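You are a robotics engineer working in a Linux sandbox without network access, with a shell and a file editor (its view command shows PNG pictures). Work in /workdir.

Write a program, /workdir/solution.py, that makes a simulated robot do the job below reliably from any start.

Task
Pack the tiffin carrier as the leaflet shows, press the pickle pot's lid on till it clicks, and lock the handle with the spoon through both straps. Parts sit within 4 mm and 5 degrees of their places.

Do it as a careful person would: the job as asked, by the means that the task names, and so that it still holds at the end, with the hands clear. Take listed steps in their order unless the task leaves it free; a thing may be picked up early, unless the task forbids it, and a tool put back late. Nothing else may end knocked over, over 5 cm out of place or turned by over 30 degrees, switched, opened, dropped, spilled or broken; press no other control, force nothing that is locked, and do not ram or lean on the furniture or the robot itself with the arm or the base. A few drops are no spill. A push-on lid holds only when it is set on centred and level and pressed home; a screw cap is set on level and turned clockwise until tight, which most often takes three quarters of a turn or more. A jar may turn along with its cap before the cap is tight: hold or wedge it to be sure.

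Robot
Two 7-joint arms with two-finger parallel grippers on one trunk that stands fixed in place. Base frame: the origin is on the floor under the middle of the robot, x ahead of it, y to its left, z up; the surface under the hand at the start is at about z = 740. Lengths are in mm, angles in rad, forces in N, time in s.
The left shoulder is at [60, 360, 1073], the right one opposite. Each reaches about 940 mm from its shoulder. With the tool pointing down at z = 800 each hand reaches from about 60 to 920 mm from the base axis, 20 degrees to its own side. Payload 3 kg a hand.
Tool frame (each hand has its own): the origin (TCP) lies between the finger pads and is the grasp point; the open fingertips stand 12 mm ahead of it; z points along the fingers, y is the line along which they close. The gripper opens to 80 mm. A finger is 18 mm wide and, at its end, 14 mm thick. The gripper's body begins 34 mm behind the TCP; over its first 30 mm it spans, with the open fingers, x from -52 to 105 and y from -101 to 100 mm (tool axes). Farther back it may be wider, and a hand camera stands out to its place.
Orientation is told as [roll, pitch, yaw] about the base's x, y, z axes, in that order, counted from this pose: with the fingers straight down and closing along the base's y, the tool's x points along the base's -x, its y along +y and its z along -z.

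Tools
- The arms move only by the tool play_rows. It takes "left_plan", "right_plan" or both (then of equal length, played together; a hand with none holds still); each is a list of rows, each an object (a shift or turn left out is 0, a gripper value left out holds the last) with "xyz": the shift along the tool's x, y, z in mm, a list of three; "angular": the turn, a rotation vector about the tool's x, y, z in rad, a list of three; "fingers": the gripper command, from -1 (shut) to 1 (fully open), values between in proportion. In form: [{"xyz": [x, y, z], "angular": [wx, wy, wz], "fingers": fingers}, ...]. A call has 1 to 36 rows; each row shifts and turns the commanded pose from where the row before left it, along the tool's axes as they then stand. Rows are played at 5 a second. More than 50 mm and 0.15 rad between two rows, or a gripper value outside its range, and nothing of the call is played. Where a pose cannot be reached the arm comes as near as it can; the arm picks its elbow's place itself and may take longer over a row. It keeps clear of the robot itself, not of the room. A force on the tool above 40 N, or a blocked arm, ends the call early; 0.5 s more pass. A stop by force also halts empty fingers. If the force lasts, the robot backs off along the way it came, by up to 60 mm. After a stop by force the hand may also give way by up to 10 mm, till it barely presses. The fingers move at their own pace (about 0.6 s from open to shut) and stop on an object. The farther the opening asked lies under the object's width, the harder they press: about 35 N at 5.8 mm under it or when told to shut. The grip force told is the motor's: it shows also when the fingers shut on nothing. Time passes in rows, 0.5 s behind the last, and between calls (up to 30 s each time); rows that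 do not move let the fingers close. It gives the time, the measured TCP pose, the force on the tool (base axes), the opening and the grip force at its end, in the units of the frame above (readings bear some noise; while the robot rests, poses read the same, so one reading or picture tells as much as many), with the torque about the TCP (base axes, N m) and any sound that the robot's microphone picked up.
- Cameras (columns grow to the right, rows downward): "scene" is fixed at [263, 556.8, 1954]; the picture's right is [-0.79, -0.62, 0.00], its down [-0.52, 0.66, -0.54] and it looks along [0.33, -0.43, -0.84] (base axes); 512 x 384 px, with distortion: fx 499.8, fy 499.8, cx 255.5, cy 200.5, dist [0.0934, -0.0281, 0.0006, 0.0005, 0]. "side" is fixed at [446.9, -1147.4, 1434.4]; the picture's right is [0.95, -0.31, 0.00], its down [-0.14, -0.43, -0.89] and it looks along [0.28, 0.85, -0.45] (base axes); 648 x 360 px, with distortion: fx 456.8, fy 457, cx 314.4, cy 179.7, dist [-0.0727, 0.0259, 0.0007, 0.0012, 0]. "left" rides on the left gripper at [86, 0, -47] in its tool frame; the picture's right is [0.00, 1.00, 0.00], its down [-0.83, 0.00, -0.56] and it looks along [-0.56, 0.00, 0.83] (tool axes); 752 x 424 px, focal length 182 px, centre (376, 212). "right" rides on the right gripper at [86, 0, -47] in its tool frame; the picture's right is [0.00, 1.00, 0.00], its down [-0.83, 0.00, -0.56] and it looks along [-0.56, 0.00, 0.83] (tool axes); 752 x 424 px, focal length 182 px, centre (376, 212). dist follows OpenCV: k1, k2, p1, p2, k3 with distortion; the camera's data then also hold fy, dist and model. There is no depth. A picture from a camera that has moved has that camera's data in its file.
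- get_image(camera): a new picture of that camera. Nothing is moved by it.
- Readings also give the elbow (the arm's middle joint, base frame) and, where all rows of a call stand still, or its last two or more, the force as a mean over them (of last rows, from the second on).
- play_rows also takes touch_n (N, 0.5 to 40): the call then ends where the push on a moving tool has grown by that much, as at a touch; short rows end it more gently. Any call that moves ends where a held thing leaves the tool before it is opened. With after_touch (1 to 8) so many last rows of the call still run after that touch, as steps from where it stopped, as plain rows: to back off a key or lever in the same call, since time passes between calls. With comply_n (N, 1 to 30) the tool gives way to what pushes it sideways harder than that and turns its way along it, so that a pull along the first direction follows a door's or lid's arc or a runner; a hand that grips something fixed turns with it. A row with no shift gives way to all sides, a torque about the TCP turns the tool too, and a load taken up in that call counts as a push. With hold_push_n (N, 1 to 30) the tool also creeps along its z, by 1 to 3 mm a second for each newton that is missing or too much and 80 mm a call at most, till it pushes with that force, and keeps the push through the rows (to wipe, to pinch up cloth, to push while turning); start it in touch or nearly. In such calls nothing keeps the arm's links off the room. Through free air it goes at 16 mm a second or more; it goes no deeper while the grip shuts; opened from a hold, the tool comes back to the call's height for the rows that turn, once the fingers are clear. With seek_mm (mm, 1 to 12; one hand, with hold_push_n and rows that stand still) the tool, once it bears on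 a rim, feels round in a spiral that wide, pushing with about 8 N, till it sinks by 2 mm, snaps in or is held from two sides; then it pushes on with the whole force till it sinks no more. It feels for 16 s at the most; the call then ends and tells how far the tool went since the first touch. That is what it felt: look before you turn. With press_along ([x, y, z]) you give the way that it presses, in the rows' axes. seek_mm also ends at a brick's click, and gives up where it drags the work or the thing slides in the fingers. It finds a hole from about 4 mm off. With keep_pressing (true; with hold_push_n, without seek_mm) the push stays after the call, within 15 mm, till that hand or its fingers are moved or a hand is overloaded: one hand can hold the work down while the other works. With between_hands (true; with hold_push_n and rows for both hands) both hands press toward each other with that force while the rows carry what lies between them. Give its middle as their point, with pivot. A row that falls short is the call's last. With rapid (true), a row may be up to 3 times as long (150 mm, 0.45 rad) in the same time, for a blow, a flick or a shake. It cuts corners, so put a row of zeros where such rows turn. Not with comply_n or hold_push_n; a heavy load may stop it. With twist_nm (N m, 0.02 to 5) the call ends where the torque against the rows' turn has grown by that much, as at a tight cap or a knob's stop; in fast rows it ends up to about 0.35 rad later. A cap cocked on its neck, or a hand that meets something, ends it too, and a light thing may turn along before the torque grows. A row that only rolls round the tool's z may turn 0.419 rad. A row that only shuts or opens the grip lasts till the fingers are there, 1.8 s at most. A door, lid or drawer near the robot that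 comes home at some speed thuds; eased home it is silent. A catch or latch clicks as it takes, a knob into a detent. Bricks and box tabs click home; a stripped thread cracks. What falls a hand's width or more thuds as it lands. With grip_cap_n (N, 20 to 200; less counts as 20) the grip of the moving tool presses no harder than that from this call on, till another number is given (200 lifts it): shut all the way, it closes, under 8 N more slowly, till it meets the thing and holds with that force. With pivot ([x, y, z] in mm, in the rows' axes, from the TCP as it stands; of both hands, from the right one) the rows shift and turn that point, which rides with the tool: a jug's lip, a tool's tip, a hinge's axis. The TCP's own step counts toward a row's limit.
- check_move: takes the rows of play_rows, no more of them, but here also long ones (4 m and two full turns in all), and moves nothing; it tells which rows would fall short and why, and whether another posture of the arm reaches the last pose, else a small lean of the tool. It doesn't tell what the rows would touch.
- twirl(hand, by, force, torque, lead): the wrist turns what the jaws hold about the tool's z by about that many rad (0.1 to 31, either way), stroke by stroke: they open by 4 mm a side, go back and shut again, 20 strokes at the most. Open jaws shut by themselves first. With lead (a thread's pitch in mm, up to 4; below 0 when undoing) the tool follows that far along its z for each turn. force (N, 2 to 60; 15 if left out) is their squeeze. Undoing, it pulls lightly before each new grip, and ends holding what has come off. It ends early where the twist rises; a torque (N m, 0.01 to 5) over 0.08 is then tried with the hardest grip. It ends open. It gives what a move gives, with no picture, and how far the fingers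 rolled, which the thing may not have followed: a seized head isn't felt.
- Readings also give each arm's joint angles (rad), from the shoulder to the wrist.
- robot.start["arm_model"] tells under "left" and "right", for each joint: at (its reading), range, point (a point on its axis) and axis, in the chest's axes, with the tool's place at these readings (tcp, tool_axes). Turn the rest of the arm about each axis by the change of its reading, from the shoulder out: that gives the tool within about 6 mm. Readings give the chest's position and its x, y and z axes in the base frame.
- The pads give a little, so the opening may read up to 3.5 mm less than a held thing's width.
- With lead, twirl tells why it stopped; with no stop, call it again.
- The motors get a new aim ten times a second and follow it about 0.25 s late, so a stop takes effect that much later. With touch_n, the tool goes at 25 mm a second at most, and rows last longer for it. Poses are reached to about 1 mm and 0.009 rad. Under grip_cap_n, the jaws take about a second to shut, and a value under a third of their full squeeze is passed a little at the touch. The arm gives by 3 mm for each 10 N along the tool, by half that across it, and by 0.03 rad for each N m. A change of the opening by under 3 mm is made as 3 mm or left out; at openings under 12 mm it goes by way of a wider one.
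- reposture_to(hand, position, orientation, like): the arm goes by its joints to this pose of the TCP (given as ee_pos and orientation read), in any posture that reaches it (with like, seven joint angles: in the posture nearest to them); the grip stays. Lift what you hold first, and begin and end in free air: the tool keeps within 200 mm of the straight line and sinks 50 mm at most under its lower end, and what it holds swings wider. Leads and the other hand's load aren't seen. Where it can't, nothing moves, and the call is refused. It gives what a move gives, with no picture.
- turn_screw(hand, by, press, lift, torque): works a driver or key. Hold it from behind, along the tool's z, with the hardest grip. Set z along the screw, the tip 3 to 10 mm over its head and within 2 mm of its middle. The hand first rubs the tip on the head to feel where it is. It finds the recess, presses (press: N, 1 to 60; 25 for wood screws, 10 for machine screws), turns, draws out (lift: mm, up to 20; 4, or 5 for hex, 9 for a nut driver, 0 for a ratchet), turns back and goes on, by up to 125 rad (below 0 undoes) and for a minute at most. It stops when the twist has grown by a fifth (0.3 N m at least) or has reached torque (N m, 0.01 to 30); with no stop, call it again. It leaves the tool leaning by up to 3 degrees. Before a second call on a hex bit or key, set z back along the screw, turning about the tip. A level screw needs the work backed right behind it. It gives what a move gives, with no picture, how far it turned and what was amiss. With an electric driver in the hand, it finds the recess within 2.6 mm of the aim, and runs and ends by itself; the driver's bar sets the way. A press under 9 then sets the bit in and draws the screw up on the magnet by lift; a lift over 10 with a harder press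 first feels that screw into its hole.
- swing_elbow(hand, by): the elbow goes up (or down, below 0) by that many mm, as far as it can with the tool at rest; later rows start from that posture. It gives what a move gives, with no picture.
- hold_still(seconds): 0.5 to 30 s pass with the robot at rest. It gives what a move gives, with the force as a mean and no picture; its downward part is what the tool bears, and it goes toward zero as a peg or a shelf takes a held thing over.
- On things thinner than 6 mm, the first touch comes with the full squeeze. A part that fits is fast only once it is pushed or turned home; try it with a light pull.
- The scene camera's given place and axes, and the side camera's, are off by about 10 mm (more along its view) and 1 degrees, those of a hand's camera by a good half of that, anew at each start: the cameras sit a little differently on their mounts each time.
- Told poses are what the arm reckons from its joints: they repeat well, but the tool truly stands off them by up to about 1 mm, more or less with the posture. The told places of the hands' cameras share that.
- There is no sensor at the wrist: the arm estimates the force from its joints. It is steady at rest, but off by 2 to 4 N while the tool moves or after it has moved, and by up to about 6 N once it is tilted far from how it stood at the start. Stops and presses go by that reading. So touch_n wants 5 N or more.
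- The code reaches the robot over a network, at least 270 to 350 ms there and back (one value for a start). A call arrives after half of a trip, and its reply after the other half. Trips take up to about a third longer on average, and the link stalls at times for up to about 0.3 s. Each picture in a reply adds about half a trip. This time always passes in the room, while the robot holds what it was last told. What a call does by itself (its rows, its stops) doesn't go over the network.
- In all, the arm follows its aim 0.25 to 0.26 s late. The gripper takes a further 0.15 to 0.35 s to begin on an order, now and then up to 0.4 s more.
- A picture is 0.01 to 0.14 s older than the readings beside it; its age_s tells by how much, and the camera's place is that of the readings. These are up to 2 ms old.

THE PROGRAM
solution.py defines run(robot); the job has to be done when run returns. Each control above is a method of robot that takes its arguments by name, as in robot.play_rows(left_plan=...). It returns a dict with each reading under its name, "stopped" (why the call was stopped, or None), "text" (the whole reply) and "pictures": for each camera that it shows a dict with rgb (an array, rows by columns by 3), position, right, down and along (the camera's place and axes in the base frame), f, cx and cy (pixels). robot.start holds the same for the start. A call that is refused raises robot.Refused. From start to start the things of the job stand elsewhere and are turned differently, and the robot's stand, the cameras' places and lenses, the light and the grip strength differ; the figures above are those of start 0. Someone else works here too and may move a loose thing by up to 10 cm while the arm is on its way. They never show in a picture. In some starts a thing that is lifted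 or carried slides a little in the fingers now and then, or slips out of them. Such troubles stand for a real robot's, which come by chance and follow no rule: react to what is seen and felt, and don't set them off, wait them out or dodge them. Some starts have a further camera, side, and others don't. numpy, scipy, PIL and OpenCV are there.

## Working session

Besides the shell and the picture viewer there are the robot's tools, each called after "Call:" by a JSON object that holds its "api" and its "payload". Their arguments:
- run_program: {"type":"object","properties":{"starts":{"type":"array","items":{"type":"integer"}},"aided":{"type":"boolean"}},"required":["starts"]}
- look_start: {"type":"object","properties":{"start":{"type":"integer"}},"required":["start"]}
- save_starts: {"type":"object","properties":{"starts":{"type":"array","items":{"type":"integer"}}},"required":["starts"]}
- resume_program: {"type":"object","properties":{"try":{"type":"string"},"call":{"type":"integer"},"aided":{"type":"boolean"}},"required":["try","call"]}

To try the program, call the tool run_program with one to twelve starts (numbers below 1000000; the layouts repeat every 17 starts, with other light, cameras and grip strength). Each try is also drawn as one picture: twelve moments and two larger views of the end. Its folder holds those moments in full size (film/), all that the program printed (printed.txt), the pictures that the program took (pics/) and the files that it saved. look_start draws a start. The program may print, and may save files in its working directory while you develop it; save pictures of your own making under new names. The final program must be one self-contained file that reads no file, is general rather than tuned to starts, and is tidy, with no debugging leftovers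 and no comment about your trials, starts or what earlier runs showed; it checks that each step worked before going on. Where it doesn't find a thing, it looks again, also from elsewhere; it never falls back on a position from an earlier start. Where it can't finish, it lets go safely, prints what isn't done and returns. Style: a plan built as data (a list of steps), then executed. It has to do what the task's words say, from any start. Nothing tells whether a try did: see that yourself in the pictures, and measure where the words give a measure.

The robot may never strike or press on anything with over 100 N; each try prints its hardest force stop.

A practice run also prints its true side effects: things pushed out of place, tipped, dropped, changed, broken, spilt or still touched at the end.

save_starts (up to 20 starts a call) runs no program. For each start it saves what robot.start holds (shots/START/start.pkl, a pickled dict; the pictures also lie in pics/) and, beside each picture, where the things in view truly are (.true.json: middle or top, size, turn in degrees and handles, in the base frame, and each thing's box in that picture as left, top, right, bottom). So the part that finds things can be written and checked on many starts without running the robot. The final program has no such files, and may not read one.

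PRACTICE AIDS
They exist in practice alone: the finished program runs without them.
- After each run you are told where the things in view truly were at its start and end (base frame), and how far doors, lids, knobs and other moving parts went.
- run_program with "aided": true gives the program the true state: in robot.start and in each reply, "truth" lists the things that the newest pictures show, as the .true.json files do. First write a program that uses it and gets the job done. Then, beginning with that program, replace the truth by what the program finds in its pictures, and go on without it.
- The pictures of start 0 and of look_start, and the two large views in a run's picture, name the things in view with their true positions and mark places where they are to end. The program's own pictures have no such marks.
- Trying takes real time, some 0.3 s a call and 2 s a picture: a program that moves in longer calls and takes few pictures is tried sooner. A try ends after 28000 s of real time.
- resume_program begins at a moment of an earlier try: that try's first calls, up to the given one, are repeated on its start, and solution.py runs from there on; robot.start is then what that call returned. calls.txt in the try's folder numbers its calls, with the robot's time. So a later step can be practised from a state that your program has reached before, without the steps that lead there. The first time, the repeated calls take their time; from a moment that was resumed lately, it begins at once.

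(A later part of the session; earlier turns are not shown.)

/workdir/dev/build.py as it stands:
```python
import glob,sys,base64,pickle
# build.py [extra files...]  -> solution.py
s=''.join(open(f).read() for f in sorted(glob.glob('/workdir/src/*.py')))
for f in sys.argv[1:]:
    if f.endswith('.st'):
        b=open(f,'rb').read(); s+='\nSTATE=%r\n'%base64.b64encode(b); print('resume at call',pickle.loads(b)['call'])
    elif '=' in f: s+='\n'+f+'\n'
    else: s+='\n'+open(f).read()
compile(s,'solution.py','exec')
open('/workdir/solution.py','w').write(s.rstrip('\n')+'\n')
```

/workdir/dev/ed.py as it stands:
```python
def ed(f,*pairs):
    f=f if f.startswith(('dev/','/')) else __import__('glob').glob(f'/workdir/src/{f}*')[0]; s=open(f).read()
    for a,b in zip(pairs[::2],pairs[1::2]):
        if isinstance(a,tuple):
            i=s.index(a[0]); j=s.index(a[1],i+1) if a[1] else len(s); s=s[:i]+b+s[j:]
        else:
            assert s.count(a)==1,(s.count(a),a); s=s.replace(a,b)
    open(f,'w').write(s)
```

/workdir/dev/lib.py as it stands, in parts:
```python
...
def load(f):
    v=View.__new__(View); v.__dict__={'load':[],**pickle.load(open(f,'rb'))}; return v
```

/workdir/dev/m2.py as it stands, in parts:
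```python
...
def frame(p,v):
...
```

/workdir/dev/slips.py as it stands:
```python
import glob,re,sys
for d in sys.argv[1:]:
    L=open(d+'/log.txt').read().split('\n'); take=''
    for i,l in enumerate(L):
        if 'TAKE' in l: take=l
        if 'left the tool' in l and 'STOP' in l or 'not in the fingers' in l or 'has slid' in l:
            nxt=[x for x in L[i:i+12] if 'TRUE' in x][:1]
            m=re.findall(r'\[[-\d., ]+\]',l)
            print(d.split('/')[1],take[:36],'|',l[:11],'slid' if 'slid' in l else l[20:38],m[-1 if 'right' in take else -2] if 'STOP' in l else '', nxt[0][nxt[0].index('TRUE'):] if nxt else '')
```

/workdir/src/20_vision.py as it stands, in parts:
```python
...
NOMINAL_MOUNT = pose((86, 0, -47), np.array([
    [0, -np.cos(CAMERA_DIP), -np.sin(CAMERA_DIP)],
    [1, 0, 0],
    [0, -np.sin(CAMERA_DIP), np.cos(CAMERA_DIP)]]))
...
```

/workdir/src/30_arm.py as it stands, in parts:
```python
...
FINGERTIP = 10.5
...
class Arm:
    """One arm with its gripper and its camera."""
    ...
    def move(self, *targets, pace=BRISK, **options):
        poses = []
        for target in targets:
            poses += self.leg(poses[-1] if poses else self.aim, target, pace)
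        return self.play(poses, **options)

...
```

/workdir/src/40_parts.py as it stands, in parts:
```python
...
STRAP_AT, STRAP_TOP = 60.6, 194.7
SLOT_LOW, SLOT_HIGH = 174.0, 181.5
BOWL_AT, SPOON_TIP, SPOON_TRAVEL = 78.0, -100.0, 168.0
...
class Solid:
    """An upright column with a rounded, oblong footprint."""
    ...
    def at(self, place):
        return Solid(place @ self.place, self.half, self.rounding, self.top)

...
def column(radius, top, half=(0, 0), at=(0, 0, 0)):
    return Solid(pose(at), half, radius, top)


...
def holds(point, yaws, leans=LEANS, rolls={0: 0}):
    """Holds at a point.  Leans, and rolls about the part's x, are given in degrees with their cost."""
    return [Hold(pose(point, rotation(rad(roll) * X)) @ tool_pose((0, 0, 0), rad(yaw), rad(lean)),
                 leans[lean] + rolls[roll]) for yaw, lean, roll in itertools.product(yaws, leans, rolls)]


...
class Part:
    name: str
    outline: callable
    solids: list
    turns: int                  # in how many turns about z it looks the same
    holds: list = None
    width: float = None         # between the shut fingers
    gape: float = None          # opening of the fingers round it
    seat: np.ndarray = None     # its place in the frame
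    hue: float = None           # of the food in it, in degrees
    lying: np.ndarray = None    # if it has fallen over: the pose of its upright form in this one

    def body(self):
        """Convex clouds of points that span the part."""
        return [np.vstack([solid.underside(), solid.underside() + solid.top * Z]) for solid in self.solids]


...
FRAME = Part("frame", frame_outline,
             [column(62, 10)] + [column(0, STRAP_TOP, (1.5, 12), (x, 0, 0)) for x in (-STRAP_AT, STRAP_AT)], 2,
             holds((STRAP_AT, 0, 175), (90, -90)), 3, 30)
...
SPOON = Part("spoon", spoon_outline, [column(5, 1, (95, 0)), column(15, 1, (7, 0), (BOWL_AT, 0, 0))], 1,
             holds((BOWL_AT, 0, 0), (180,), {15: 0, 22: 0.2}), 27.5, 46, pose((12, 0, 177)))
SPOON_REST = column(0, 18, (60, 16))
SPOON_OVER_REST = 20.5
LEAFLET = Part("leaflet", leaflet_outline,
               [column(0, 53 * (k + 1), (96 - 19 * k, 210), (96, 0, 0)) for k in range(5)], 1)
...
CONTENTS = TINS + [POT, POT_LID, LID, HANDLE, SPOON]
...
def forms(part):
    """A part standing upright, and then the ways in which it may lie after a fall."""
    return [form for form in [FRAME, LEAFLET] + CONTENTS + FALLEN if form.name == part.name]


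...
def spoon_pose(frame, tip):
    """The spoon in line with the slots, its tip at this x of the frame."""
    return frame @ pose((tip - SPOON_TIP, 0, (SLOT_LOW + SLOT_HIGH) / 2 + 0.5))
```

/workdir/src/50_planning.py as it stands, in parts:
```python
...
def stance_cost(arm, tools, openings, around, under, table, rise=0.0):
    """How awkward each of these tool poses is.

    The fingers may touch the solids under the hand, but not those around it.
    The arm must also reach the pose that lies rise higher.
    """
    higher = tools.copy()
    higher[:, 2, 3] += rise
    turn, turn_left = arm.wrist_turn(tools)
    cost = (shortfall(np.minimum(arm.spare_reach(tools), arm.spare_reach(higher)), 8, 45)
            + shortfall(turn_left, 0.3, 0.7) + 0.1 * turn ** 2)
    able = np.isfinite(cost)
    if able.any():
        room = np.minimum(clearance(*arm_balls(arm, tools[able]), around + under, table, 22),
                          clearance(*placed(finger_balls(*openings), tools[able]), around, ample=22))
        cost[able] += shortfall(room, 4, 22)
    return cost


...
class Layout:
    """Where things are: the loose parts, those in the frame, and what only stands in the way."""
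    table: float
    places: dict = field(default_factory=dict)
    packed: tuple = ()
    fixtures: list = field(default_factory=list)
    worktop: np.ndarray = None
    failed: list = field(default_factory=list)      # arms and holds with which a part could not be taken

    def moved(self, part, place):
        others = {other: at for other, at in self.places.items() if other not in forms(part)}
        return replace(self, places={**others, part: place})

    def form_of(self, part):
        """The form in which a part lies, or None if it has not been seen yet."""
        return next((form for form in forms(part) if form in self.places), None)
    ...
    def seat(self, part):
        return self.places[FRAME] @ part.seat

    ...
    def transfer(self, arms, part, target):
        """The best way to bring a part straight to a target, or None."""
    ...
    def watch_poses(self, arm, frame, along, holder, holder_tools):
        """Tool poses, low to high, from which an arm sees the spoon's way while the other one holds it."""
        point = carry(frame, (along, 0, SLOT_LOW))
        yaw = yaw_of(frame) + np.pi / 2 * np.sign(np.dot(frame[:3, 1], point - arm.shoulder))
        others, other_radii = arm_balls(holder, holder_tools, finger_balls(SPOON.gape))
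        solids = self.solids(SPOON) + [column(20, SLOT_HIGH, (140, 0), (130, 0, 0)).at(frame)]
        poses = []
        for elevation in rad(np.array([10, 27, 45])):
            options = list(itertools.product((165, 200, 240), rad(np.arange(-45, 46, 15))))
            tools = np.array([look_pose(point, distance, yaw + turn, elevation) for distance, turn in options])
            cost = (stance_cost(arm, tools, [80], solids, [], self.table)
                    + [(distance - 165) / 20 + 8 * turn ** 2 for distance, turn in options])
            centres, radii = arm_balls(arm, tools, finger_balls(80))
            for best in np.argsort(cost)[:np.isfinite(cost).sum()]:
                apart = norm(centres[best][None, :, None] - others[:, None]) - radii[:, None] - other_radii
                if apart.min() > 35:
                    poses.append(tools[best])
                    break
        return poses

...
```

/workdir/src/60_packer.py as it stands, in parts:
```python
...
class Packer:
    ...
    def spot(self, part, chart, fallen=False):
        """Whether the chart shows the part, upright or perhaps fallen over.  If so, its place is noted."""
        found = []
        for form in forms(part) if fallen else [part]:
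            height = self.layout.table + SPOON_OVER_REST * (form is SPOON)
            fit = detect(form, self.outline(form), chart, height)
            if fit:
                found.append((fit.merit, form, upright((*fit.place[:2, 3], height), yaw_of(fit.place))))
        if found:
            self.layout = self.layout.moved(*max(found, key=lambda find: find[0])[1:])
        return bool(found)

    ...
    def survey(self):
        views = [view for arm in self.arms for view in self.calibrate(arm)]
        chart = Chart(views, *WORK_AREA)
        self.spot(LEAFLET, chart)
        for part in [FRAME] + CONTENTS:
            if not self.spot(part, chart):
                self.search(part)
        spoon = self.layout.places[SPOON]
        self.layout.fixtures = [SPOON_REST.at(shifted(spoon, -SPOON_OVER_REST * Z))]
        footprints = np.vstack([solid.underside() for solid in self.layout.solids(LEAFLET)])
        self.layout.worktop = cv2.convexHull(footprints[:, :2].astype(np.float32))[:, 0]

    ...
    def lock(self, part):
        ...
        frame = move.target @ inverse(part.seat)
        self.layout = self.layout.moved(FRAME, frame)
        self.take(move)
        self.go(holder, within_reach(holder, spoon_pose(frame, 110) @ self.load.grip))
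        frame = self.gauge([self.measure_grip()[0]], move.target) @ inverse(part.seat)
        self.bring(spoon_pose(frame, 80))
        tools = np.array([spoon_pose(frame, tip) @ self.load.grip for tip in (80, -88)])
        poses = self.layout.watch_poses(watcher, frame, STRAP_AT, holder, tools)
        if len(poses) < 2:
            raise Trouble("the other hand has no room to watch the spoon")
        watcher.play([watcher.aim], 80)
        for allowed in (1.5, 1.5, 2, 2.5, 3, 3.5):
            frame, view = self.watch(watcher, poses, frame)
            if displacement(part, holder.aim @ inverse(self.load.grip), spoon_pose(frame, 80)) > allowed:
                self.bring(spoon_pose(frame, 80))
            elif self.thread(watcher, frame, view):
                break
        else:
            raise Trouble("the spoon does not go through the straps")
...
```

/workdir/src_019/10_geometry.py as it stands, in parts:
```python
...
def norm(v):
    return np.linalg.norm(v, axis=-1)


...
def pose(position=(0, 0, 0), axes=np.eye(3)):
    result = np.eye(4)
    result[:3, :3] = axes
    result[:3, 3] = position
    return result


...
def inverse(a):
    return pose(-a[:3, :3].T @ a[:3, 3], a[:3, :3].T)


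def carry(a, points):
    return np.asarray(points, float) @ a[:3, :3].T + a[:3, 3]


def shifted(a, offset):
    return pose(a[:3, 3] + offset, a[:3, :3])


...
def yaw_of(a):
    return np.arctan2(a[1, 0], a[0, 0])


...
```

View /workdir/view/a.png

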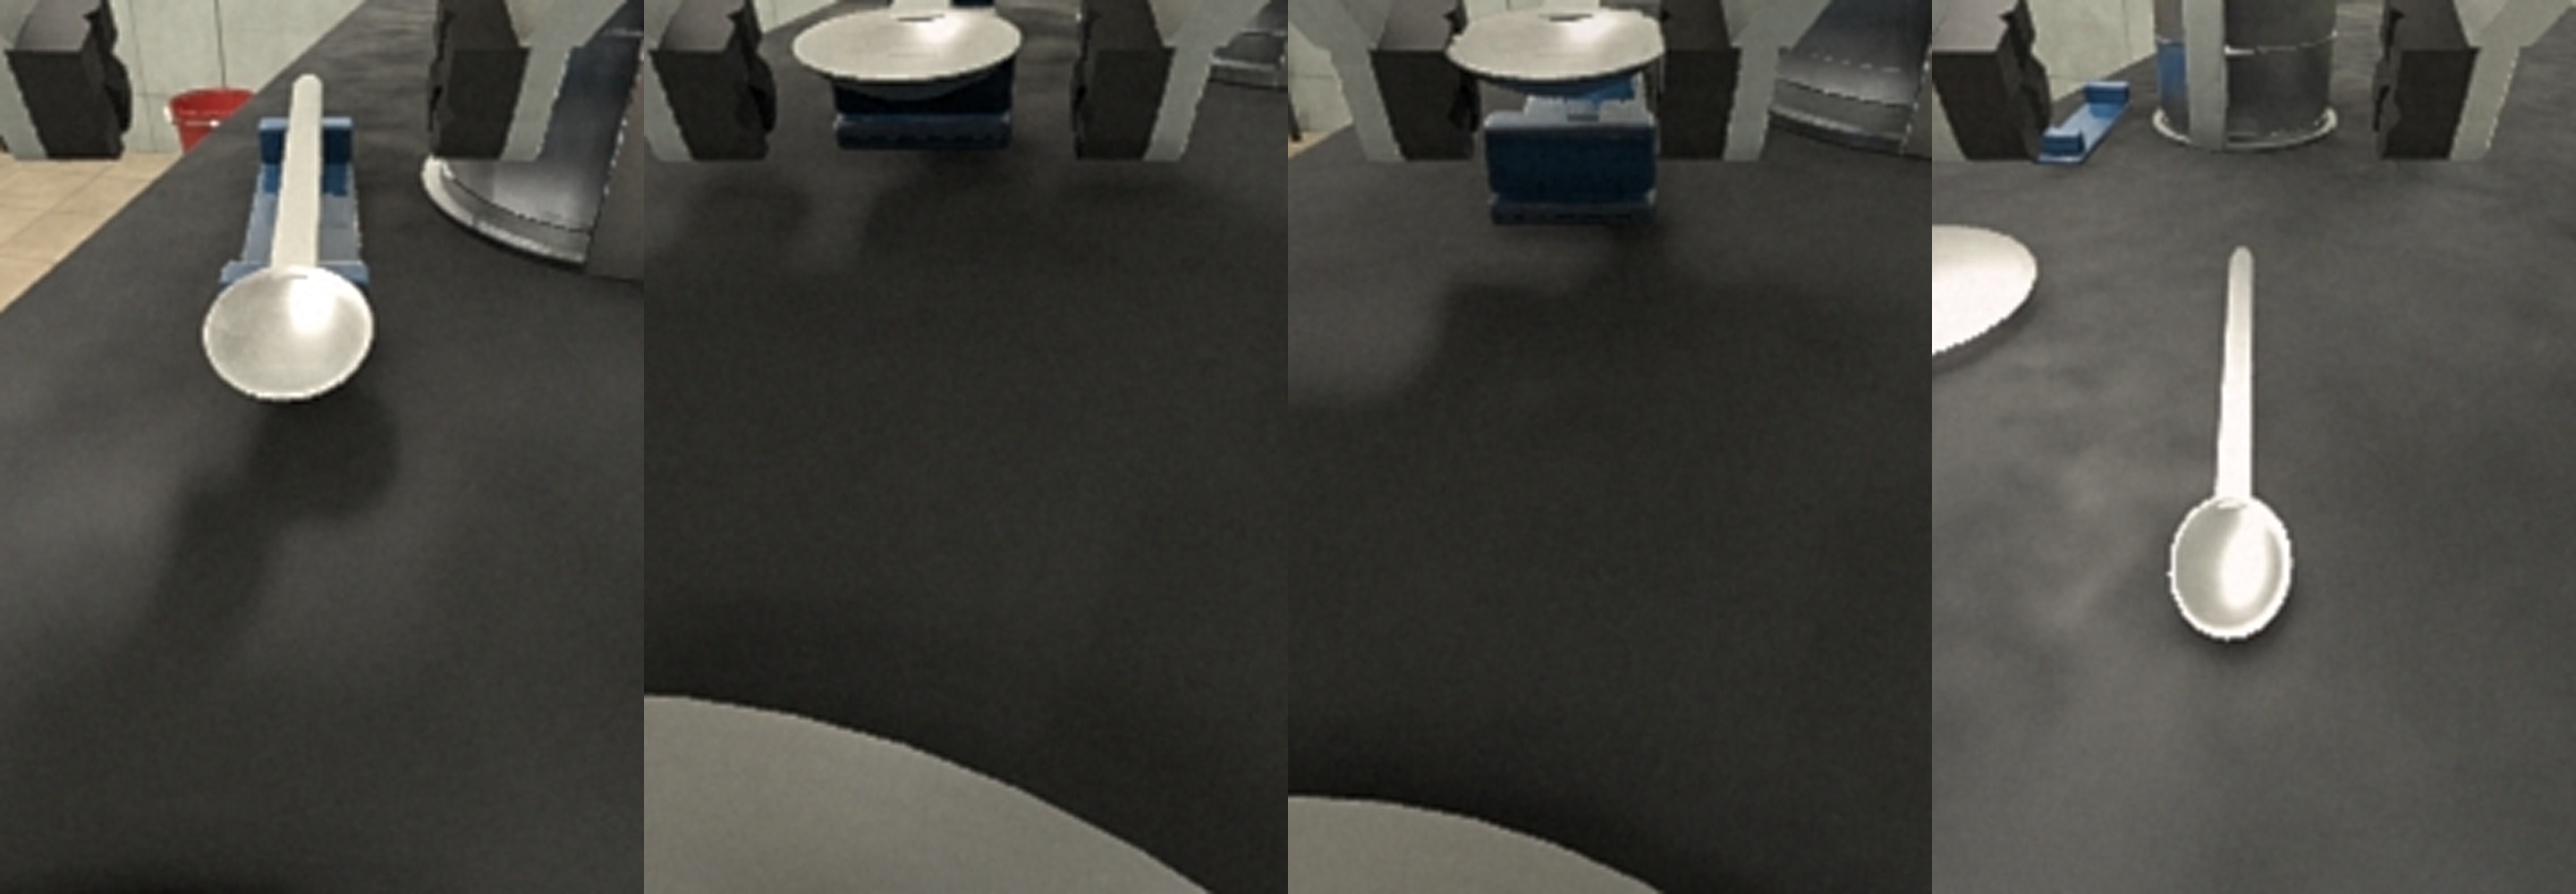

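```bash
cd /workdir && python3 dev/slips.py runs/018* runs/019* runs/020* | cut -c1-170; grep -h "MOVED" runs/01[89]*/log.txt runs/020*/log.txt | grep -i "rest\|leaflet\|flask" | head
```

```text
018_start0 [84 177s] TAKE frame left lean -0.0  | [93 198s] T e frame is not in   TRUE [769, -1, 837] z740 y-110 t0
018_start5 [276 440s] TAKE handle right lean -1 | [288 458s]  topped in row 6 (r [-1.4, 0.2, 2.8] TRUE [708, -524, 765] z740 y179 t0
018_start5 [299 473s] TAKE handle right lean -1 | [311 493s]  topped in row 14 ( [0.6, 0.3, -0.7] TRUE [810, -316, 758] z738 y-155 t93
018_start6 [213 410s] TAKE pickle pot left lean | [241 450s]  topped in row 6 (l [-0.1, 1.9, 1.0] TRUE [733, 3, 860] z846 y-12 t0
018_start6 [213 410s] TAKE pickle pot left lean | [241 450s]  he pickle pot is n  TRUE [733, 3, 860] z846 y-12 t0
018_start6 [336 591s] TAKE handle right lean -0 | [348 611s]  topped in row 14 ( [0.0, -0.7, 1.1] TRUE [804, -252, 765] z740 y-16 t0
019_start15 [159 280s] TAKE pickle pot left lean | [171 300s]  topped in row 17 ( [795.6, 272.9, 919.5] TRUE [797, 311, 754] z740 y18 t0
019_start15 [213 366s] TAKE pickle pot left lean | [224 381s]  slid  TRUE [795, 310, 770] z756 y18 t0
019_start15 [237 399s] TAKE pickle pot left lean | [248 412s]  slid  TRUE [794, 311, 770] z756 y7 t0
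019_start15 [276 454s] TAKE pickle pot left lean | [287 469s]  slid  TRUE [795, 309, 769] z755 y-1 t0
019_start15 [419 660s] TAKE tiffin lid left lean | [431 684s]  topped in row 5 (l [636.1, -21.6, 822.1] TRUE [629, -72, 754] z740 y-95 t0
019_start16 [175 302s] TAKE pot lid left lean -0 | [187 320s]  topped in row 4 (l [854.2, 316.7, 771.5] TRUE [839, 376, 746] z740 y11 t0
019_start6 [260 466s] TAKE tiffin lid right lea | [272 486s]  slid  TRUE [636, -197, 766] z752 y-87 t1
019_start6 [285 504s] TAKE tiffin lid right lea | [297 522s]  topped in row 11 ( [801.6, -169.0, 881.0] TRUE [790, -181, 754] z740 y-87 t0
020_start15 [168 325s] TAKE pickle pot left lean | [180 343s]  topped in row 7 (l [662.4, 362.7, 850.4] TRUE [651, 381, 754] z740 y77 t0
020_start15 [279 482s] TAKE tiffin lid left lean | [291 500s]  topped in row 7 (l [736.1, -21.3, 784.3] TRUE [707, -56, 754] z740 y-78 t0
020_start17 [159 277s] TAKE pickle pot left lean | [171 296s]  topped in row 6 (l [712.0, 252.7, 783.9] TRUE [730, 305, 754] z740 y117 t0
020_start20 [124 236s] TAKE salad tin left lean  | [136 254s]  topped in row 14 ( [648.3, 301.2, 830.4] TRUE [660, 368, 766] z740 y74 t0
020_start23 [161 293s] TAKE pickle pot left lean | [173 312s]  topped in row 8 (l [734.4, 164.8, 849.2] TRUE [742, 173, 754] z740 y26 t0
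020_start24 [197 348s] TAKE pot lid left lean -0 | [209 369s]  topped in row 19 ( [803.5, 121.1, 920.6] TRUE [806, 91, 746] z740 y-86 t180
020_start24 [448 677s] TAKE pot lid left lean -0 | [458 690s]  he pot lid is not   TRUE [675, 138, 761] z754 y156 t178
020_start27 [247 415s] TAKE tiffin lid left lean | [259 436s]  topped in row 8 (l [721.3, -106.6, 790.1] TRUE [699, -143, 754] z740 y177 t0
020_start29 [247 416s] TAKE tiffin lid right lea | [260 438s]  topped in row 4 (r [735.3, -208.1, 783.1] TRUE [664, -222, 754] z740 y120 t0
020_start8 [366 584s] TAKE spoon right lean 15. | [378 600s]  topped in row 4 (r [664.8, -171.7, 838.6] TRUE [668, -95, 759] z756 y-93 t0
```

```bash
cd /workdir && python3 - <<'E'
exec(open('dev/ed.py').read())
ed('40',
'''    hue: float = None           # of the food in it, in degrees
''','''    hue: float = None           # of the food in it, in degrees
    heights: tuple = (0.0,)     # at which its origin may lie over the table
''',
'''             holds((BOWL_AT, 0, 0), (180,), {15: 0, 22: 0.2}), 27.5, 46, pose((12, 0, 177)))
SPOON_REST = column(0, 18, (60, 16))
SPOON_OVER_REST = 20.5
''','''             holds((BOWL_AT, 0, 0), (180,), {15: 0, 22: 0.2}) + holds((BOWL_AT, 0, 8), (180,), {10: 30}),
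             27.5, 46, pose((12, 0, 177)), heights=(20.5, 4.5))
SPOON_REST = column(0, 18, (60, 16), (0, 0, -SPOON.heights[0]))
''')
ed('50','''    able = np.isfinite(cost)
''','''    cost[tools[:, 2, 3] < table + FINGERTIP] = np.inf
    able = np.isfinite(cost)
''')
ed('60','''        found = []
        for form in forms(part) if fallen else [part]:
            height = self.layout.table + SPOON_OVER_REST * (form is SPOON)
            fit''','''        ways = [(form, self.layout.table + height) for form in forms(part) for height in form.heights]
        found = []
        for form, height in ways if fallen else ways[:1]:
            fit''',
'''        spoon = self.layout.places[SPOON]
        self.layout.fixtures = [SPOON_REST.at(shifted(spoon, -SPOON_OVER_REST * Z))]
''','''        self.layout.fixtures = [SPOON_REST.at(self.layout.places[SPOON])]
''')
E
grep -n "SPOON_OVER_REST" -r src dev/*.py; python3 dev/build.py dev/trace.py runs/020_start21/state_8.st AT=311 'PRE="pk.astray=[SPOON]; pk.recover()"'; tail -3 runs/024_start21/calls.txt | cut -c1-150
```

```text
resume at call 247
309 506.1 s get_image
310 509.9 s play_rows
311 510.2 s get_image
```

Call:
{"api": "resume_program", "payload": {"try": "024_start21", "call": 311, "aided": true}}

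```text
start 21: the program ran to its end; ended at 1041 s after 364 calls; force stops 0; side effects: none; picture: runs/025_start21/film.png
truly, at the start (base frame, mm): tiffin frame middle [772.0, 64.0, 837.0], turned -90.0 degrees; chicken rice tin middle [642.0, 296.0, 766.0], turned 104.0 degrees; curry tin middle [791.0, -137.0, 766.0], turned -91.0 degrees; salad tin middle [848.0, 328.0, 766.0], turned -77.0 degrees; pickle pot middle [846.0, 468.0, 754.0], turned -64.0 degrees; tiffin lid middle [627.0, -119.0, 754.0], turned -166.0 degrees; tiffin handle middle [659.0, -332.0, 765.0], turned -72.0 degrees; tiffin spoon middle [585.0, 98.0, 759.0], turned -76.0 degrees; pickle pot lid middle [743.0, 465.0, 746.0], turned 8.0 degrees; spoon rest middle [585.0, 98.0, 749.0], turned -76.0 degrees
truly, at the end (base frame, mm): tiffin frame middle [676.0, 155.0, 837.0], turned -90.0 degrees; chicken rice tin middle [676.0, 154.0, 770.0], turned 63.0 degrees; curry tin middle [677.0, 155.0, 816.0], turned -21.0 degrees; salad tin middle [677.0, 155.0, 862.0], turned -167.0 degrees; tiffin lid middle [677.0, 155.0, 896.0], turned -178.0 degrees; tiffin handle middle [676.0, 154.0, 935.0], turned 89.0 degrees; tiffin spoon middle [779.0, -126.0, 742.0], turned -67.0 degrees; pickle pot lid middle [679.0, 155.0, 872.0], turned -52.0 degrees
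Trying to lock the handle with the spoon: the other hand has no room to watch the spoon.
Trying to lock the handle with the spoon: the other hand has no room to watch the spoon.
Trying to lock the handle with the spoon: the other hand has no room to watch the spoon.
Trying to lock the handle with the spoon: the other hand has no room to watch the spoon.
Trying to lock the handle with the spoon: the other hand has no room to watch the spoon.
Trying to lock the handle with the spoon: the other hand has no room to watch the spoon.
Trying to lock the handle with the spoon: the other hand has no room to watch the spoon.
Trying to lock the handle with the spoon: the spoon is not in the fingers.
Trying to lock the handle with the spoon: the other hand has no room to watch the spoon.
Trying to lock the handle with the spoon: the other hand has no room to watch the spoon.
Not done: lock the handle with the spoon
```

```bash
cd /workdir && head -60 runs/025_start21/log.txt | cut -c1-200; grep -n "TAKE" runs/025_start21/log.txt | cut -c1-150
```

```text
[312 511s]    MOVED tiffin spoon [585.0, 98.0, 759.0] [778.0, -121.0, 742.0] yaw -76.0 -70.0 tilt 1
[321 528s]  detect spoon None TRUE [778, -121, 742] z738 y-70 t1
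[321 528s]  detect spoon [ 777.3 -120.7  743.6] y-69.2 t0.0 0.89/419 TRUE [778, -121, 742] z738 y-70 t1
[321 528s] ===== 8 lay the tiffin lid on the salad tin
[321 528s] TAKE tiffin lid left lean -0.0 cost 0.0 to [675.6 156.  882. ] y-49.9 t0.0
[324 534s]    take lid d [-1.3 -0.8 -0.6] [0. 0. 0.] 1.00/132 [ 626.  -117.9  739.4] y-40.0 t0.0 TRUE [627, -119, 754] z740 y-166 t0
[326 536s]    take lid d [ 0.1  0.  -0.8] [0. 0. 0.] 1.00/264 [ 626.1 -117.9  739.2] y-40.0 t0.0 TRUE [627, -119, 754] z740 y-166 t0
[328 540s]    take lid d [ 0.  -0.1 -0.8] [0. 0. 0.] 0.94/344 [ 626.1 -118.   739.2] y-40.0 t0.0 TRUE [627, -119, 754] z740 y-166 t0
[332 545s]    held [-0.7 -0.1 -1.4] [-0.2  0.  -0. ] 0.82/73 disp1.8 o27.2 at [ 626.2 -118.7  754.6] y-40.1 t0.3 TRUE [626, -119, 768] z754 y-167 t0
[334 550s]    held [ 0.   0.1 -1.4] [ 0.4 -0.2  0. ] 0.68/68 disp1.8 o27.0 at [621.9 111.3 946.5] y-49.9 t0.2 TRUE [622, 110, 960] z945 y-179 t0
[334 550s]    gauge outline d [-0.1 -1.1 -0.3] [0.  0.  1.7] 0.69/136 [676.7 155.9 739.7] y91.8 t0.0 TRUE [676, 155, 837] z740 y-90 t0
[336 552s]    held [ 0.  -0.2 -0.8] [-0.7  0.4  0. ] 0.85/71 disp1.6 o27.0 at [676.6 156.4 946.5] y-48.3 t0.3 TRUE [677, 155, 961] z947 y-177 t0
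[336 552s]    gauge outline d [ 0.2 -0.  -0.4] [ 0.   0.  -0.9] 0.74/275 [676.7 156.1 739.6] y90.9 t0.0 TRUE [676, 155, 837] z740 y-90 t0
[338 554s]    held [-0.1 -0.1 -0.7] [-0.7  0.9 -0. ] 0.87/73 disp1.9 o27.0 at [676.8 155.7 940.3] y-48.8 t0.3 TRUE [678, 155, 955] z940 y-177 t1
[338 554s]    gauge outline d [ 0.   0.1 -0.4] [ 0.   0.  -0.3] 0.75/402 [676.6 156.1 739.6] y90.7 t0.0 TRUE [676, 155, 837] z740 y-90 t0
[340 556s]    held [-0.  0. -0.] [ 0.  0. -0.] 0.68/67 disp0.0 o27.0 at [676.2 155.3 928.7] y-49.3 t0.2 TRUE [677, 154, 943] z929 y-178 t0
[342 559s]    held [-0.  -0.  -0.4] [-0.4  0.3 -0. ] 0.69/60 disp0.8 o27.0 at [677.  156.7 912.6] y-49.3 t0.5 TRUE [678, 156, 927] z913 y-178 t1
[344 562s]    held [-0.2 -0.  -0.6] [-0.6  0.9 -0. ] 0.83/70 disp1.6 o27.0 at [676.1 155.9 891.6] y-49.3 t0.3 TRUE [677, 155, 906] z892 y-178 t0
[345 566s]    STOP stopped in row 12 (left hand): the force on the tool changed by as muc [677.5, 154.6, 908.9] [420.7, -450.2, 1079.1]
[349 570s]    locate lid d [ 0.1  0.2 -0.7] [-0.1 -0.1 -0. ] 0.89/90 [676.8 156.1 881.3] y-49.3 t0.1 TRUE [677, 155, 896] z882 y-178 t0
[353 574s]    locate lid d [ 0.2  0.1 -0.7] [-0.  -0.1  0. ] 0.96/304 [676.8 156.1 881.3] y-49.3 t0.1 TRUE [677, 155, 896] z882 y-178 t0
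[354 575s] ===== 9 slip the handle over both straps
[354 575s] TAKE handle right lean -0.0 cost 4.1 to [676.6 156.1 910. ] y90.7 t0.0
[358 584s]    take handle d [ 0.4 -0.3  0.3] [0.  0.  0.1] 0.97/212 [ 660.1 -331.7  740.3] y-71.4 t0.0 TRUE [659, -332, 765] z740 y-72 t0
[358 584s]    take handle_side d [-0.   2.4 -0. ] [ 0.   0.  -0.3] 0.13/31 [ 662.5 -330.5  740. ] y-71.8 t0.0 TRUE [659, -332, 765] z740 y-72 t0
[360 586s]    take handle d [0.1 0.1 0.4] [ 0.   0.  -0.1] 0.92/401 [ 660.2 -331.8  740.4] y-71.4 t0.0 TRUE [659, -332, 765] z740 y-72 t0
[360 586s]    take handle_side d [ 0.8  2.6 -0. ] [ 0.   0.  -0.4] 0.06/31 [ 662.9 -331.7  740. ] y-71.8 t0.0 TRUE [659, -332, 765] z740 y-72 t0
[362 589s]    take handle d [0.1 0.1 0.2] [ 0.  0. -0.] 0.90/550 [ 660.3 -331.8  740.2] y-71.5 t0.0 TRUE [659, -332, 765] z740 y-72 t0
[362 589s]    take handle_side d [5.1 2.8 2.2] [ 0.   0.  -0.3] 0.06/33 [ 664.5 -335.7  742.2] y-71.8 t0.0 TRUE [659, -332, 765] z740 y-72 t0
[366 594s]    held [0.3 1.5 0.2] [ 0.8 -0.3  0.2] 0.90/119 disp1.9 o15.8 at [ 659.8 -331.8  754.5] y-71.4 t0.2 TRUE [660, -331, 779] z754 y-71 t1
[369 603s]    held [ 0.1  0.1 -0.3] [0.3 0.1 0. ] 0.82/107 disp0.5 o15.8 at [610.5 155.6 928.8] y90.3 t0.1 TRUE [610, 154, 953] z928 y90 t0
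[369 603s]    gauge outline d [-0.5 -1.   0.9] [0.  0.  0.5] 0.67/153 [677.6 155.6 740.9] y91.1 t0.0 TRUE [676, 155, 837] z740 y-90 t0
[371 605s]    held [ 0.1  0.1 -0. ] [0.1 0.  0. ] 0.74/92 disp0.2 o15.8 at [677.7 156.4 946.3] y91.4 t0.2 TRUE [677, 155, 971] z946 y91 t0
[371 605s]    gauge outline d [ 0.  -0.2  0.8] [ 0.   0.  -2.5] 0.69/266 [677.8 155.7 740.8] y88.7 t0.0 TRUE [676, 155, 837] z740 y-90 t0
[373 607s]    held [0.  0.1 0. ] [ 0.  -0.1  0.1] 0.75/94 disp0.2 o15.8 at [678.4 155.6 941. ] y88.5 t0.3 TRUE [678, 154, 966] z941 y88 t0
[373 607s]    gauge outline d [ 0.  -0.1  0.7] [ 0.   0.  -0.2] 0.74/374 [677.9 155.7 740.7] y88.5 t0.0 TRUE [676, 155, 837] z740 y-90 t0
[375 610s]    held [-0.   0.1  0. ] [ 0.1 -0.   0. ] 0.74/93 disp0.1 o15.8 at [677.8 156.  928.3] y88.6 t0.2 TRUE [677, 155, 953] z928 y88 t0
[377 612s]    held [ 0.3  0.5 -0.1] [ 0.8 -0.3  0.2] 0.73/91 disp1.0 o15.8 at [676.7 155.5 919.5] y88.7 t0.3 TRUE [676, 154, 944] z919 y89 t1
[378 616s]    STOP stopped in row 12 (right hand): the force on the tool changed by as mu [421.2, 450.3, 1079.7] [678.5, 154.4, 948.9]
[379 618s]    MOVED tiffin handle [677.0, 154.0, 936.0] [676.0, 154.0, 935.0] yaw 88.0 89.0 tilt 0
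[382 620s]    locate handle d [-0.2  1.6  0.1] [-0.  -0.1  0.3] 0.75/99 [676.2 155.6 910.1] y88.7 t0.1 TRUE [676, 154, 935] z910 y89 t0
[386 623s]    locate handle d [-0.2  1.7 -0.1] [ 0.1 -0.2  0.3] 0.71/282 [676.1 155.5 909.9] y88.8 t0.2 TRUE [676, 154, 935] z910 y89 t0
[387 625s] ===== 10 lock the handle with the spoon
[387 625s] TAKE spoon right lean 10.0 cost 35.4 to [677.5 143.7 917. ] y-91.5 t0.0
[390 629s]    take spoon d [-0.4  1.5 -0.8] [ 0.   0.  -0.5] 0.94/147 [ 778.6 -119.8  743.7] y-69.7 t0.0 TRUE [778, -121, 742] z738 y-70 t1
[392 631s]    take spoon d [0.6 0.1 1. ] [ 0.  0. -0.] 0.91/290 [ 778.8 -120.3  745.5] y-69.7 t0.0 TRUE [778, -121, 742] z738 y-70 t1
[394 635s]    take spoon d [-0.1 -0.   1. ] [ 0.  0. -0.] 0.88/424 [ 778.8 -120.3  745.5] y-69.8 t0.0 TRUE [778, -121, 742] z738 y-70 t1
[400 643s]    gauge outline d [ 1.2 -1.1  1. ] [0.  0.  0.5] 0.73/151 [676.7 154.6 741. ] y-91.0 t0.0 TRUE [676, 155, 837] z740 y-90 t0
[401 646s] TROUBLE the other hand has no room to watch the spoon
[406 655s]    STOP stopped in row 9 (right hand): the force on the tool changed by as muc [421.2, 450.3, 1079.7] [805.7, -193.9, 753.9]
[410 658s]    locate spoon d [0.9 0.1 0.4] [ 0.1 -0.8  0.5] 1.00/157 [ 779.2 -121.1  744.9] y-69.3 t0.8 TRUE [778, -121, 742] z738 y-70 t1
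[414 662s]    locate spoon d [0.7 0.1 0.5] [ 0.1 -0.8  0.4] 1.00/471 [ 779.1 -120.9  745. ] y-69.4 t0.8 TRUE [778, -121, 742] z738 y-70 t1
[416 666s] TAKE spoon right lean 10.0 cost 35.7 to [676.5 142.6 917. ] y-91.0 t0.0
[420 675s]    take spoon d [-1.6  0.1 -0.9] [ 0.   0.  -0.1] 0.90/141 [ 778.7 -119.3  743.6] y-69.4 t0.0 TRUE [778, -121, 742] z738 y-70 t1
[422 677s]    take spoon d [ 0.7 -0.   1. ] [ 0.  0. -0.] 0.88/282 [ 778.9 -120.   745.5] y-69.5 t0.0 TRUE [778, -121, 742] z738 y-70 t1
[424 680s]    take spoon d [0. 0. 1.] [ 0.  0. -0.] 0.87/418 [ 778.9 -120.   745.5] y-69.5 t0.0 TRUE [778, -121, 742] z738 y-70 t1
[430 688s]    gauge outline d [-0.3  0.2  1.3] [ 0.   0.  -0.2] 0.70/152 [677.  154.9 741.3] y-91.2 t0.0 TRUE [676, 155, 837] z740 y-90 t0
[431 691s] TROUBLE the other hand has no room to watch the spoon
[436 700s]    STOP stopped in row 10 (right hand): the force on the tool changed by as mu [421.2, 450.3, 1079.7] [805.8, -193.6, 753.7]
[440 704s]    locate spoon d [ 2.  -1.2  0.6] [ 0.  -0.9  0.3] 1.00/157 [ 778.4 -122.3  745.1] y-69.1 t0.9 TRUE [778, -122, 742] z738 y-69 t1
5:[321 528s] TAKE tiffin lid left lean -0.0 cost 0.0 to [675.6 156.  882. ] y-49.9 t0.0
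23:[354 575s] TAKE handle right lean -0.0 cost 4.1 to [676.6 156.1 910. ] y90.7 t0.0
44:[387 625s] TAKE spoon right lean 10.0 cost 35.4 to [677.5 143.7 917. ] y-91.5 t0.0
53:[416 666s] TAKE spoon right lean 10.0 cost 35.7 to [676.5 142.6 917. ] y-91.0 t0.0
62:[446 711s] TAKE spoon right lean 10.0 cost 35.6 to [676.7 142.9 917. ] y-91.2 t0.0
71:[476 757s] TAKE spoon right lean 10.0 cost 35.9 to [676.2 142.4 917. ] y-90.9 t0.0
81:[507 805s] TAKE spoon right lean 10.0 cost 35.9 to [676.3 142.5 917. ] y-90.6 t0.0
90:[536 844s] TAKE spoon right lean 10.0 cost 36.0 to [676.3 142.5 917. ] y-90.6 t0.0
99:[565 884s] TAKE spoon right lean 10.0 cost 36.4 to [676.9 142.7 917. ] y-90.7 t0.0
108:[594 923s] TAKE spoon right lean 10.0 cost 36.4 to [676.7 142.8 917. ] y-91.1 t0.0
116:[616 955s] TAKE spoon right lean 10.0 cost 36.6 to [676.7 142.8 917. ] y-91.1 t0.0
125:[645 997s] TAKE spoon right lean 10.0 cost 36.8 to [676.6 142.5 917. ] y-91.1 t0.0
```

```bash
cd /workdir && cat dev/plan_test.py | head -50; cat dev/lib.py | head -30
```

```text
exec(open('/workdir/dev/lib.py').read())
NAMES={'tiffin frame':FRAME,'chicken rice tin':RICE,'curry tin':CURRY,'salad tin':SALAD,'pickle pot':POT,'pickle pot lid':POT_LID,'tiffin lid':LID,'tiffin handle':HANDLE,'tiffin spoon':SPOON}
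LEAF={1:(971,36,-10),2:(982,116,-9),3:(977,287,-11),4:(981,63,-7),5:(958,-69,7),6:(963,-2,7),7:(918,-119,-12),8:(1031,-7,-3)}
class Fake:
    def __init__(s,n): s.start=pickle.load(open(f'/workdir/shots/{n}/start.pkl','rb'))
def truth(n):
    T={}
    for f in glob.glob(f'/workdir/shots/{n}/pics/*.true.json'):
        for t in json.load(open(f))['things']: T[t['name']]=t
    return T
def layout_of(T,n=None):
    places={p:upright((*T[k]['centre'][:2],740+20.5*(p is SPOON)),rad(T[k]['yaw'])) for k,p in NAMES.items()}
    r=T['spoon rest']; L=Layout(740.,places,(),[SPOON_REST.at(upright((*r['centre'][:2],740),rad(r['yaw'])))])
    L.worktop=cv2.convexHull(np.vstack([s.underside() for s in L.solids()])[:,:2].astype(np.float32))[:,0]
    if n in LEAF: L.places[LEAFLET]=upright((*LEAF[n][:2],740),rad(LEAF[n][2]))
    return L
if __name__=='__main__':
  for n in map(int,sys.argv[1:]):
    rb=Fake(n); arms=[Arm(rb,'left'),Arm(rb,'right')]; L=layout_of(truth(n),n); t=time.time()
    m=L.frame_move(arms); t=time.time()-t
    f=L.places[FRAME]; s=f'{n} {t:.0f}s {f[0,3]:.0f},{f[1,3]:.0f}'
    lean=lambda g:-round(np.degrees(np.arcsin(g[2,0])))
    if m: L=L.moved(FRAME,m.target); f=m.target; s+=f' -> {f[0,3]:.0f},{f[1,3]:.0f},{np.degrees(yaw_of(f))%180:.0f} {m.arm.name[0]}{lean(m.grip)} {m.cost:.0f}'
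    for p in CONTENTS:
        if p is SPOON: s+=f' | lock {L.locking_cost(arms):.0f}'
        for k in range(2):
            tr=L.next_transfer(arms,p)
            if not tr: s+=f' | {p.name} NONE'; break
            d=L.in_frame(p,tr.target)
            s+=f' | {p.name.split()[0][:4] if p is not POT_LID else "plid"} {tr.arm.name[0]}{lean(tr.grip)} {tr.cost:.0f}'+('' if d else ' RELAY')
            if d: break
            L=L.moved(p,tr.target)
        L=L.packing(p)
    print(s,flush=True)
import glob,pickle,sys,time,json
for _f in sorted(glob.glob('/workdir/src/*.py')):
    exec(compile(open(_f).read(),_f,'exec'))
np.set_printoptions(precision=3,suppress=True,linewidth=200)
def mount_of(x): return nudged(NOMINAL_MOUNT,np.r_[x[:3],np.array(x[3:6])/100])
def rect(v,T,xr,yr,k,gamma=0.7,grid=10):
    A,B=np.meshgrid(np.arange(*xr,1/k),np.arange(yr[1],yr[0],-1/k))
    uv=v.project(carry(T,np.stack([A,B,0*A],-1)))
    im=sample(v.rgb,uv)[:,:,::-1]
    im=np.ascontiguousarray((255*(im/255.)**gamma).astype(np.uint8))
    if grid:
        for x in np.arange(np.ceil(xr[0]/grid)*grid,xr[1],grid):
            c=int(round((x-xr[0])*k)); im[::6,c]=(0,255,0) if x else (0,0,255); cv2.putText(im,'%g'%x,(c+1,10),0,0.33,(0,255,255),1)
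        for y in np.arange(np.ceil(yr[0]/grid)*grid,yr[1],grid):
            c=min(int(round((yr[1]-y)*k)),im.shape[0]-1); im[c,::6]=(0,255,0) if y else (0,0,255); cv2.putText(im,'%g'%y,(0,c-1),0,0.33,(0,255,255),1)
    return im
def tile(ims,cols,out='/workdir/view/a.png'):
    h=max(i.shape[0] for i in ims); w=max(i.shape[1] for i in ims); rows=(len(ims)+cols-1)//cols
    M=np.zeros((rows*h,cols*w,3),np.uint8)
    for k,i in enumerate(ims): M[k//cols*h:k//cols*h+i.shape[0],k%cols*w:k%cols*w+i.shape[1]]=i
    cv2.imwrite(out,M)
def load(f):
    v=View.__new__(View); v.__dict__={'load':[],**pickle.load(open(f,'rb'))}; return v
```

```bash
cd /workdir && cat >> dev/lib.py <<'E'
def state(f):
    st=pickle.load(open(f,'rb')); B={p.name:p for p in [FRAME,LEAFLET]+CONTENTS}; arms=[]
    for d in st['arms']:
        a=Arm.__new__(Arm); a.__dict__.update(d); arms.append(a)
    d=st['L']; return arms,Layout(d['table'],{B[n]:P for n,P in d['places'].items()},tuple(B[n] for n in d['packed']),[Solid(**f) for f in d['fixtures']],d['worktop'])
E
cat > /tmp/v.py <<'E'
exec(open('/workdir/dev/lib.py').read())
for f in sorted(glob.glob('/workdir/runs/0[12][890]_*/state_10.st'))+['/workdir/runs/025_start21/state_10.st']:
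    arms,L=state(f); move=L.transfer(arms,SPOON,L.seat(SPOON)); frame=move.target@inverse(SPOON.seat)
    out=[]
    for h in SPOON.holds:
        tools=np.array([spoon_pose(frame,tip)@h.grip for tip in (80,-88)])
        out.append(len(L.watch_poses(arms[move.arm is arms[0]],frame,STRAP_AT,move.arm,tools)))
    print(f.split('/')[-2],frame[:2,3].round(),np.degrees(yaw_of(frame)).round(),move.arm.name,round(move.cost,1),SPOON.holds.index(move.hold),out)
E
python3 /tmp/v.py
```

```text
018_start0 [737.  40.] -109.0 right 9.8 0 [2, 2, 2]
018_start1 [734.  35.] -109.0 right 9.6 0 [2, 2, 2]
018_start3 [728. 215.] -111.0 right 9.5 0 [2, 3, 2]
018_start4 [677. 155.] -90.0 right 9.8 0 [2, 2, 1]
018_start6 [734.   3.] -109.0 right 9.7 0 [2, 2, 2]
018_start7 [678.  36.] -109.0 right 9.8 0 [2, 2, 2]
019_start10 [784.  74.] -91.0 right 11.1 1 [1, 2, 1]
019_start11 [727.  16.] -110.0 right 9.7 0 [2, 2, 2]
019_start12 [702.  22.] -110.0 right 9.6 0 [2, 2, 2]
019_start13 [ 643. -304.] -111.0 right 9.9 0 [1, 2, 1]
019_start14 [699.  -5.] -110.0 right 9.7 0 [2, 2, 2]
019_start15 [728. 171.] -98.0 right 9.7 0 [2, 2, 2]
019_start16 [726.  11.] -107.0 right 9.8 0 [2, 2, 2]
019_start19 [757. -85.] -109.0 right 9.8 0 [2, 2, 1]
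019_start5 [737. -93.] -111.0 right 9.9 0 [2, 2, 2]
019_start6 [734.   3.] -110.0 right 9.6 0 [2, 2, 2]
019_start9 [702.   8.] -111.0 right 9.6 0 [2, 2, 2]
020_start13 [ 807. -115.] -109.0 right 9.8 0 [2, 2, 1]
020_start15 [768. 211.] -110.0 right 11.6 1 [2, 3, 2]
020_start17 [733.  42.] -110.0 right 9.8 0 [2, 2, 2]
020_start18 [736.  34.] -110.0 right 9.6 0 [2, 2, 2]
020_start20 [748. 226.] -109.0 right 10.4 1 [2, 3, 2]
020_start21 [678. 156.] -88.0 right 9.9 0 [2, 2, 1]
020_start22 [736. -90.] -111.0 right 9.9 0 [2, 2, 2]
020_start23 [736.  11.] -111.0 right 9.6 0 [2, 2, 2]
020_start27 [781.  77.] -91.0 right 10.9 1 [1, 2, 1]
020_start29 [707.  51.] -109.0 right 9.6 0 [2, 2, 2]
020_start8 [649.  84.] -111.0 right 9.7 0 [2, 2, 2]
025_start21 [678. 156.] -92.0 right 35.4 2 [2, 2, 1]
```

```bash
cd /workdir && sed -i 's/itertools.product((165, 200, 240), rad/itertools.product((165, 200, 240, 290), rad/' src/50_planning.py && cat > /tmp/v.py <<'E'
exec(open('/workdir/dev/lib.py').read())
for f in sorted(glob.glob('/workdir/runs/0[12][890]_*/state_10.st'))+['/workdir/runs/025_start21/state_10.st']:
    arms,L=state(f); move=L.transfer(arms,SPOON,L.seat(SPOON)); frame=move.target@inverse(SPOON.seat)
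    out=[]; W=arms[move.arm is arms[0]]
    for h in SPOON.holds:
        tools=np.array([spoon_pose(frame,tip)@h.grip for tip in (80,-88)])
        ps=L.watch_poses(W,frame,STRAP_AT,move.arm,tools)
        pt=carry(frame,(STRAP_AT,0,SLOT_LOW)); d=[carry(inverse(frame),(p@NOMINAL_MOUNT)[:3,3])-(STRAP_AT,0,SLOT_LOW) for p in ps]
        out.append(' '.join(f'{norm(v):.0f}/{np.degrees(np.arctan2(v[0],abs(v[1]))):.0f}/{np.degrees(np.arcsin(v[2]/norm(v))):.0f}' for v in d))
    print(f.split('/')[-2],SPOON.holds.index(move.hold),out)
E
python3 /tmp/v.py
```

```text
018_start0 0 ['240/-15/10 290/-30/27', '240/-15/10 200/-45/27 290/-45/45', '240/-15/10 290/-30/27']
018_start1 0 ['240/-15/10 290/-30/27', '240/-15/10 200/-45/27 290/-45/45', '240/-15/10 290/-30/27']
018_start3 0 ['240/-15/10 240/-30/27 290/-45/45', '240/-15/10 240/-30/27 290/-30/45', '240/-15/10 240/-30/27 290/-45/45']
018_start4 0 ['240/-15/10 290/-30/27', '240/-15/10 290/-30/27', '240/-15/10 290/-30/27']
018_start6 0 ['240/-15/10 290/-30/27', '240/-15/10 200/-45/27 290/-45/45', '240/-15/10 290/-30/27']
018_start7 0 ['240/-15/10 290/-30/27', '240/-15/10 240/-30/27 290/-45/45', '240/-15/10 290/-30/27']
019_start10 1 ['240/-15/10 290/-45/27', '240/-15/10 290/-30/27', '240/-15/10 290/-45/27']
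019_start11 0 ['240/-15/10 290/-30/27', '240/-15/10 200/-45/27 290/-45/45', '240/-15/10 290/-30/27']
019_start12 0 ['240/-15/10 290/-30/27', '240/-15/10 200/-45/27 290/-45/45', '240/-15/10 290/-30/27']
019_start13 0 ['240/-30/10 290/-45/27', '240/-15/10 240/-45/27', '240/-30/10 290/-45/27']
019_start14 0 ['240/-15/10 290/-30/27', '240/-15/10 200/-45/27 290/-45/45', '240/-15/10 290/-30/27']
019_start15 0 ['240/-15/10 290/-30/27', '240/-15/10 200/-45/27 290/-45/45', '240/-15/10 290/-30/27']
019_start16 0 ['240/-15/10 290/-30/27', '240/-15/10 200/-45/27 290/-45/45', '240/-15/10 290/-30/27']
019_start19 0 ['240/-15/10 290/-30/27', '240/-15/10 290/-30/27', '240/-15/10 290/-30/27']
019_start5 0 ['240/-15/10 290/-30/27', '240/-15/10 200/-45/27', '240/-15/10 290/-30/27']
019_start6 0 ['240/-15/10 290/-30/27', '240/-15/10 200/-45/27 290/-45/45', '240/-15/10 290/-30/27']
019_start9 0 ['240/-15/10 290/-30/27', '240/-15/10 200/-45/27 290/-45/45', '240/-15/10 290/-30/27']
020_start13 0 ['240/-15/10 290/-30/27', '240/-15/10 290/-30/27', '240/-15/10 290/-45/27']
020_start15 1 ['240/-15/10 240/-30/27 290/-45/45', '240/-15/10 240/-30/27 240/-45/45', '240/-15/10 290/-30/27']
020_start17 0 ['240/-15/10 290/-30/27', '240/-15/10 240/-30/27 290/-45/45', '240/-15/10 290/-30/27']
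020_start18 0 ['240/-15/10 290/-30/27', '240/-15/10 200/-45/27 290/-45/45', '240/-15/10 290/-30/27']
020_start20 1 ['240/-15/10 240/-30/27 290/-45/45', '240/-15/10 240/-30/27 290/-30/45', '240/-15/10 290/-30/27 290/-45/45']
020_start21 0 ['240/-15/10 290/-30/27', '240/-15/10 290/-30/27', '240/-15/10 290/-45/27']
020_start22 0 ['240/-15/10 290/-30/27', '240/-15/10 200/-45/27', '240/-15/10 290/-30/27']
020_start23 0 ['240/-15/10 290/-30/27', '240/-15/10 200/-45/27 290/-45/45', '240/-15/10 290/-30/27']
020_start27 1 ['240/-15/10 290/-45/27', '240/-15/10 290/-30/27', '240/-15/10 290/-45/27']
020_start29 0 ['240/-15/10 290/-30/27', '240/-15/10 240/-30/27 290/-45/45', '240/-15/10 290/-30/27']
020_start8 0 ['240/-15/10 200/-45/27 290/-45/45', '240/-15/10 240/-30/27 290/-45/45', '240/-15/10 290/-30/27']
025_start21 2 ['240/-15/10 290/-30/27', '240/-15/10 290/-30/27', '240/-15/10 290/-30/27']
```

```bash
cd /workdir && python3 - <<'E'
exec(open('dev/ed.py').read())
ed('50','[(distance - 165) / 20 + 8 * turn ** 2 for','[((distance - 150) / 40) ** 2 + 8 * turn ** 2 for')
ed('60','''        if len(poses) < 2:
''','''        if len(poses) < 2:
            self.layout.failed.append((holder, move.hold))
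''')
ed('50','# arms and holds with which a part could not be taken','# arms and holds that have not worked')
E
python3 /tmp/v.py | cut -c1-100 | awk 'NR%3==0'; tail -2 runs/025_start21/calls.txt | cut -c1-80; python3 dev/build.py dev/trace.py runs/025_start21/state_10.st
```

```text
018_start3 0 ['240/-15/10 200/-45/27 290/-45/45', '240/-15/10 200/-45/27 240/-45/45', '240/-15/10 24
018_start7 0 ['240/-15/10 240/-45/27', '240/-15/10 200/-45/27 290/-45/45', '240/-15/10 240/-45/27']
019_start12 0 ['240/-15/10 240/-45/27', '240/-15/10 200/-45/27 290/-45/45', '240/-15/10 240/-45/27']
019_start15 0 ['240/-15/10 240/-45/27', '240/-15/10 200/-45/27 290/-45/45', '240/-15/10 240/-45/27']
019_start5 0 ['240/-15/10 240/-45/27', '240/-15/10 200/-45/27', '240/-15/10 240/-45/27']
020_start13 0 ['240/-15/10 240/-45/27', '240/-15/10 240/-45/27', '240/-15/10 290/-45/27']
020_start18 0 ['240/-15/10 240/-45/27', '240/-15/10 200/-45/27 290/-45/45', '240/-15/10 240/-45/27']
020_start22 0 ['240/-15/10 240/-45/27', '240/-15/10 200/-45/27', '240/-15/10 240/-45/27']
020_start29 0 ['240/-15/10 240/-45/27', '240/-15/10 200/-45/27 290/-45/45', '240/-15/10 240/-45/27']
674 1036.5 s play_rows
675 1040.6 s play_rows
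resume at call 387
```

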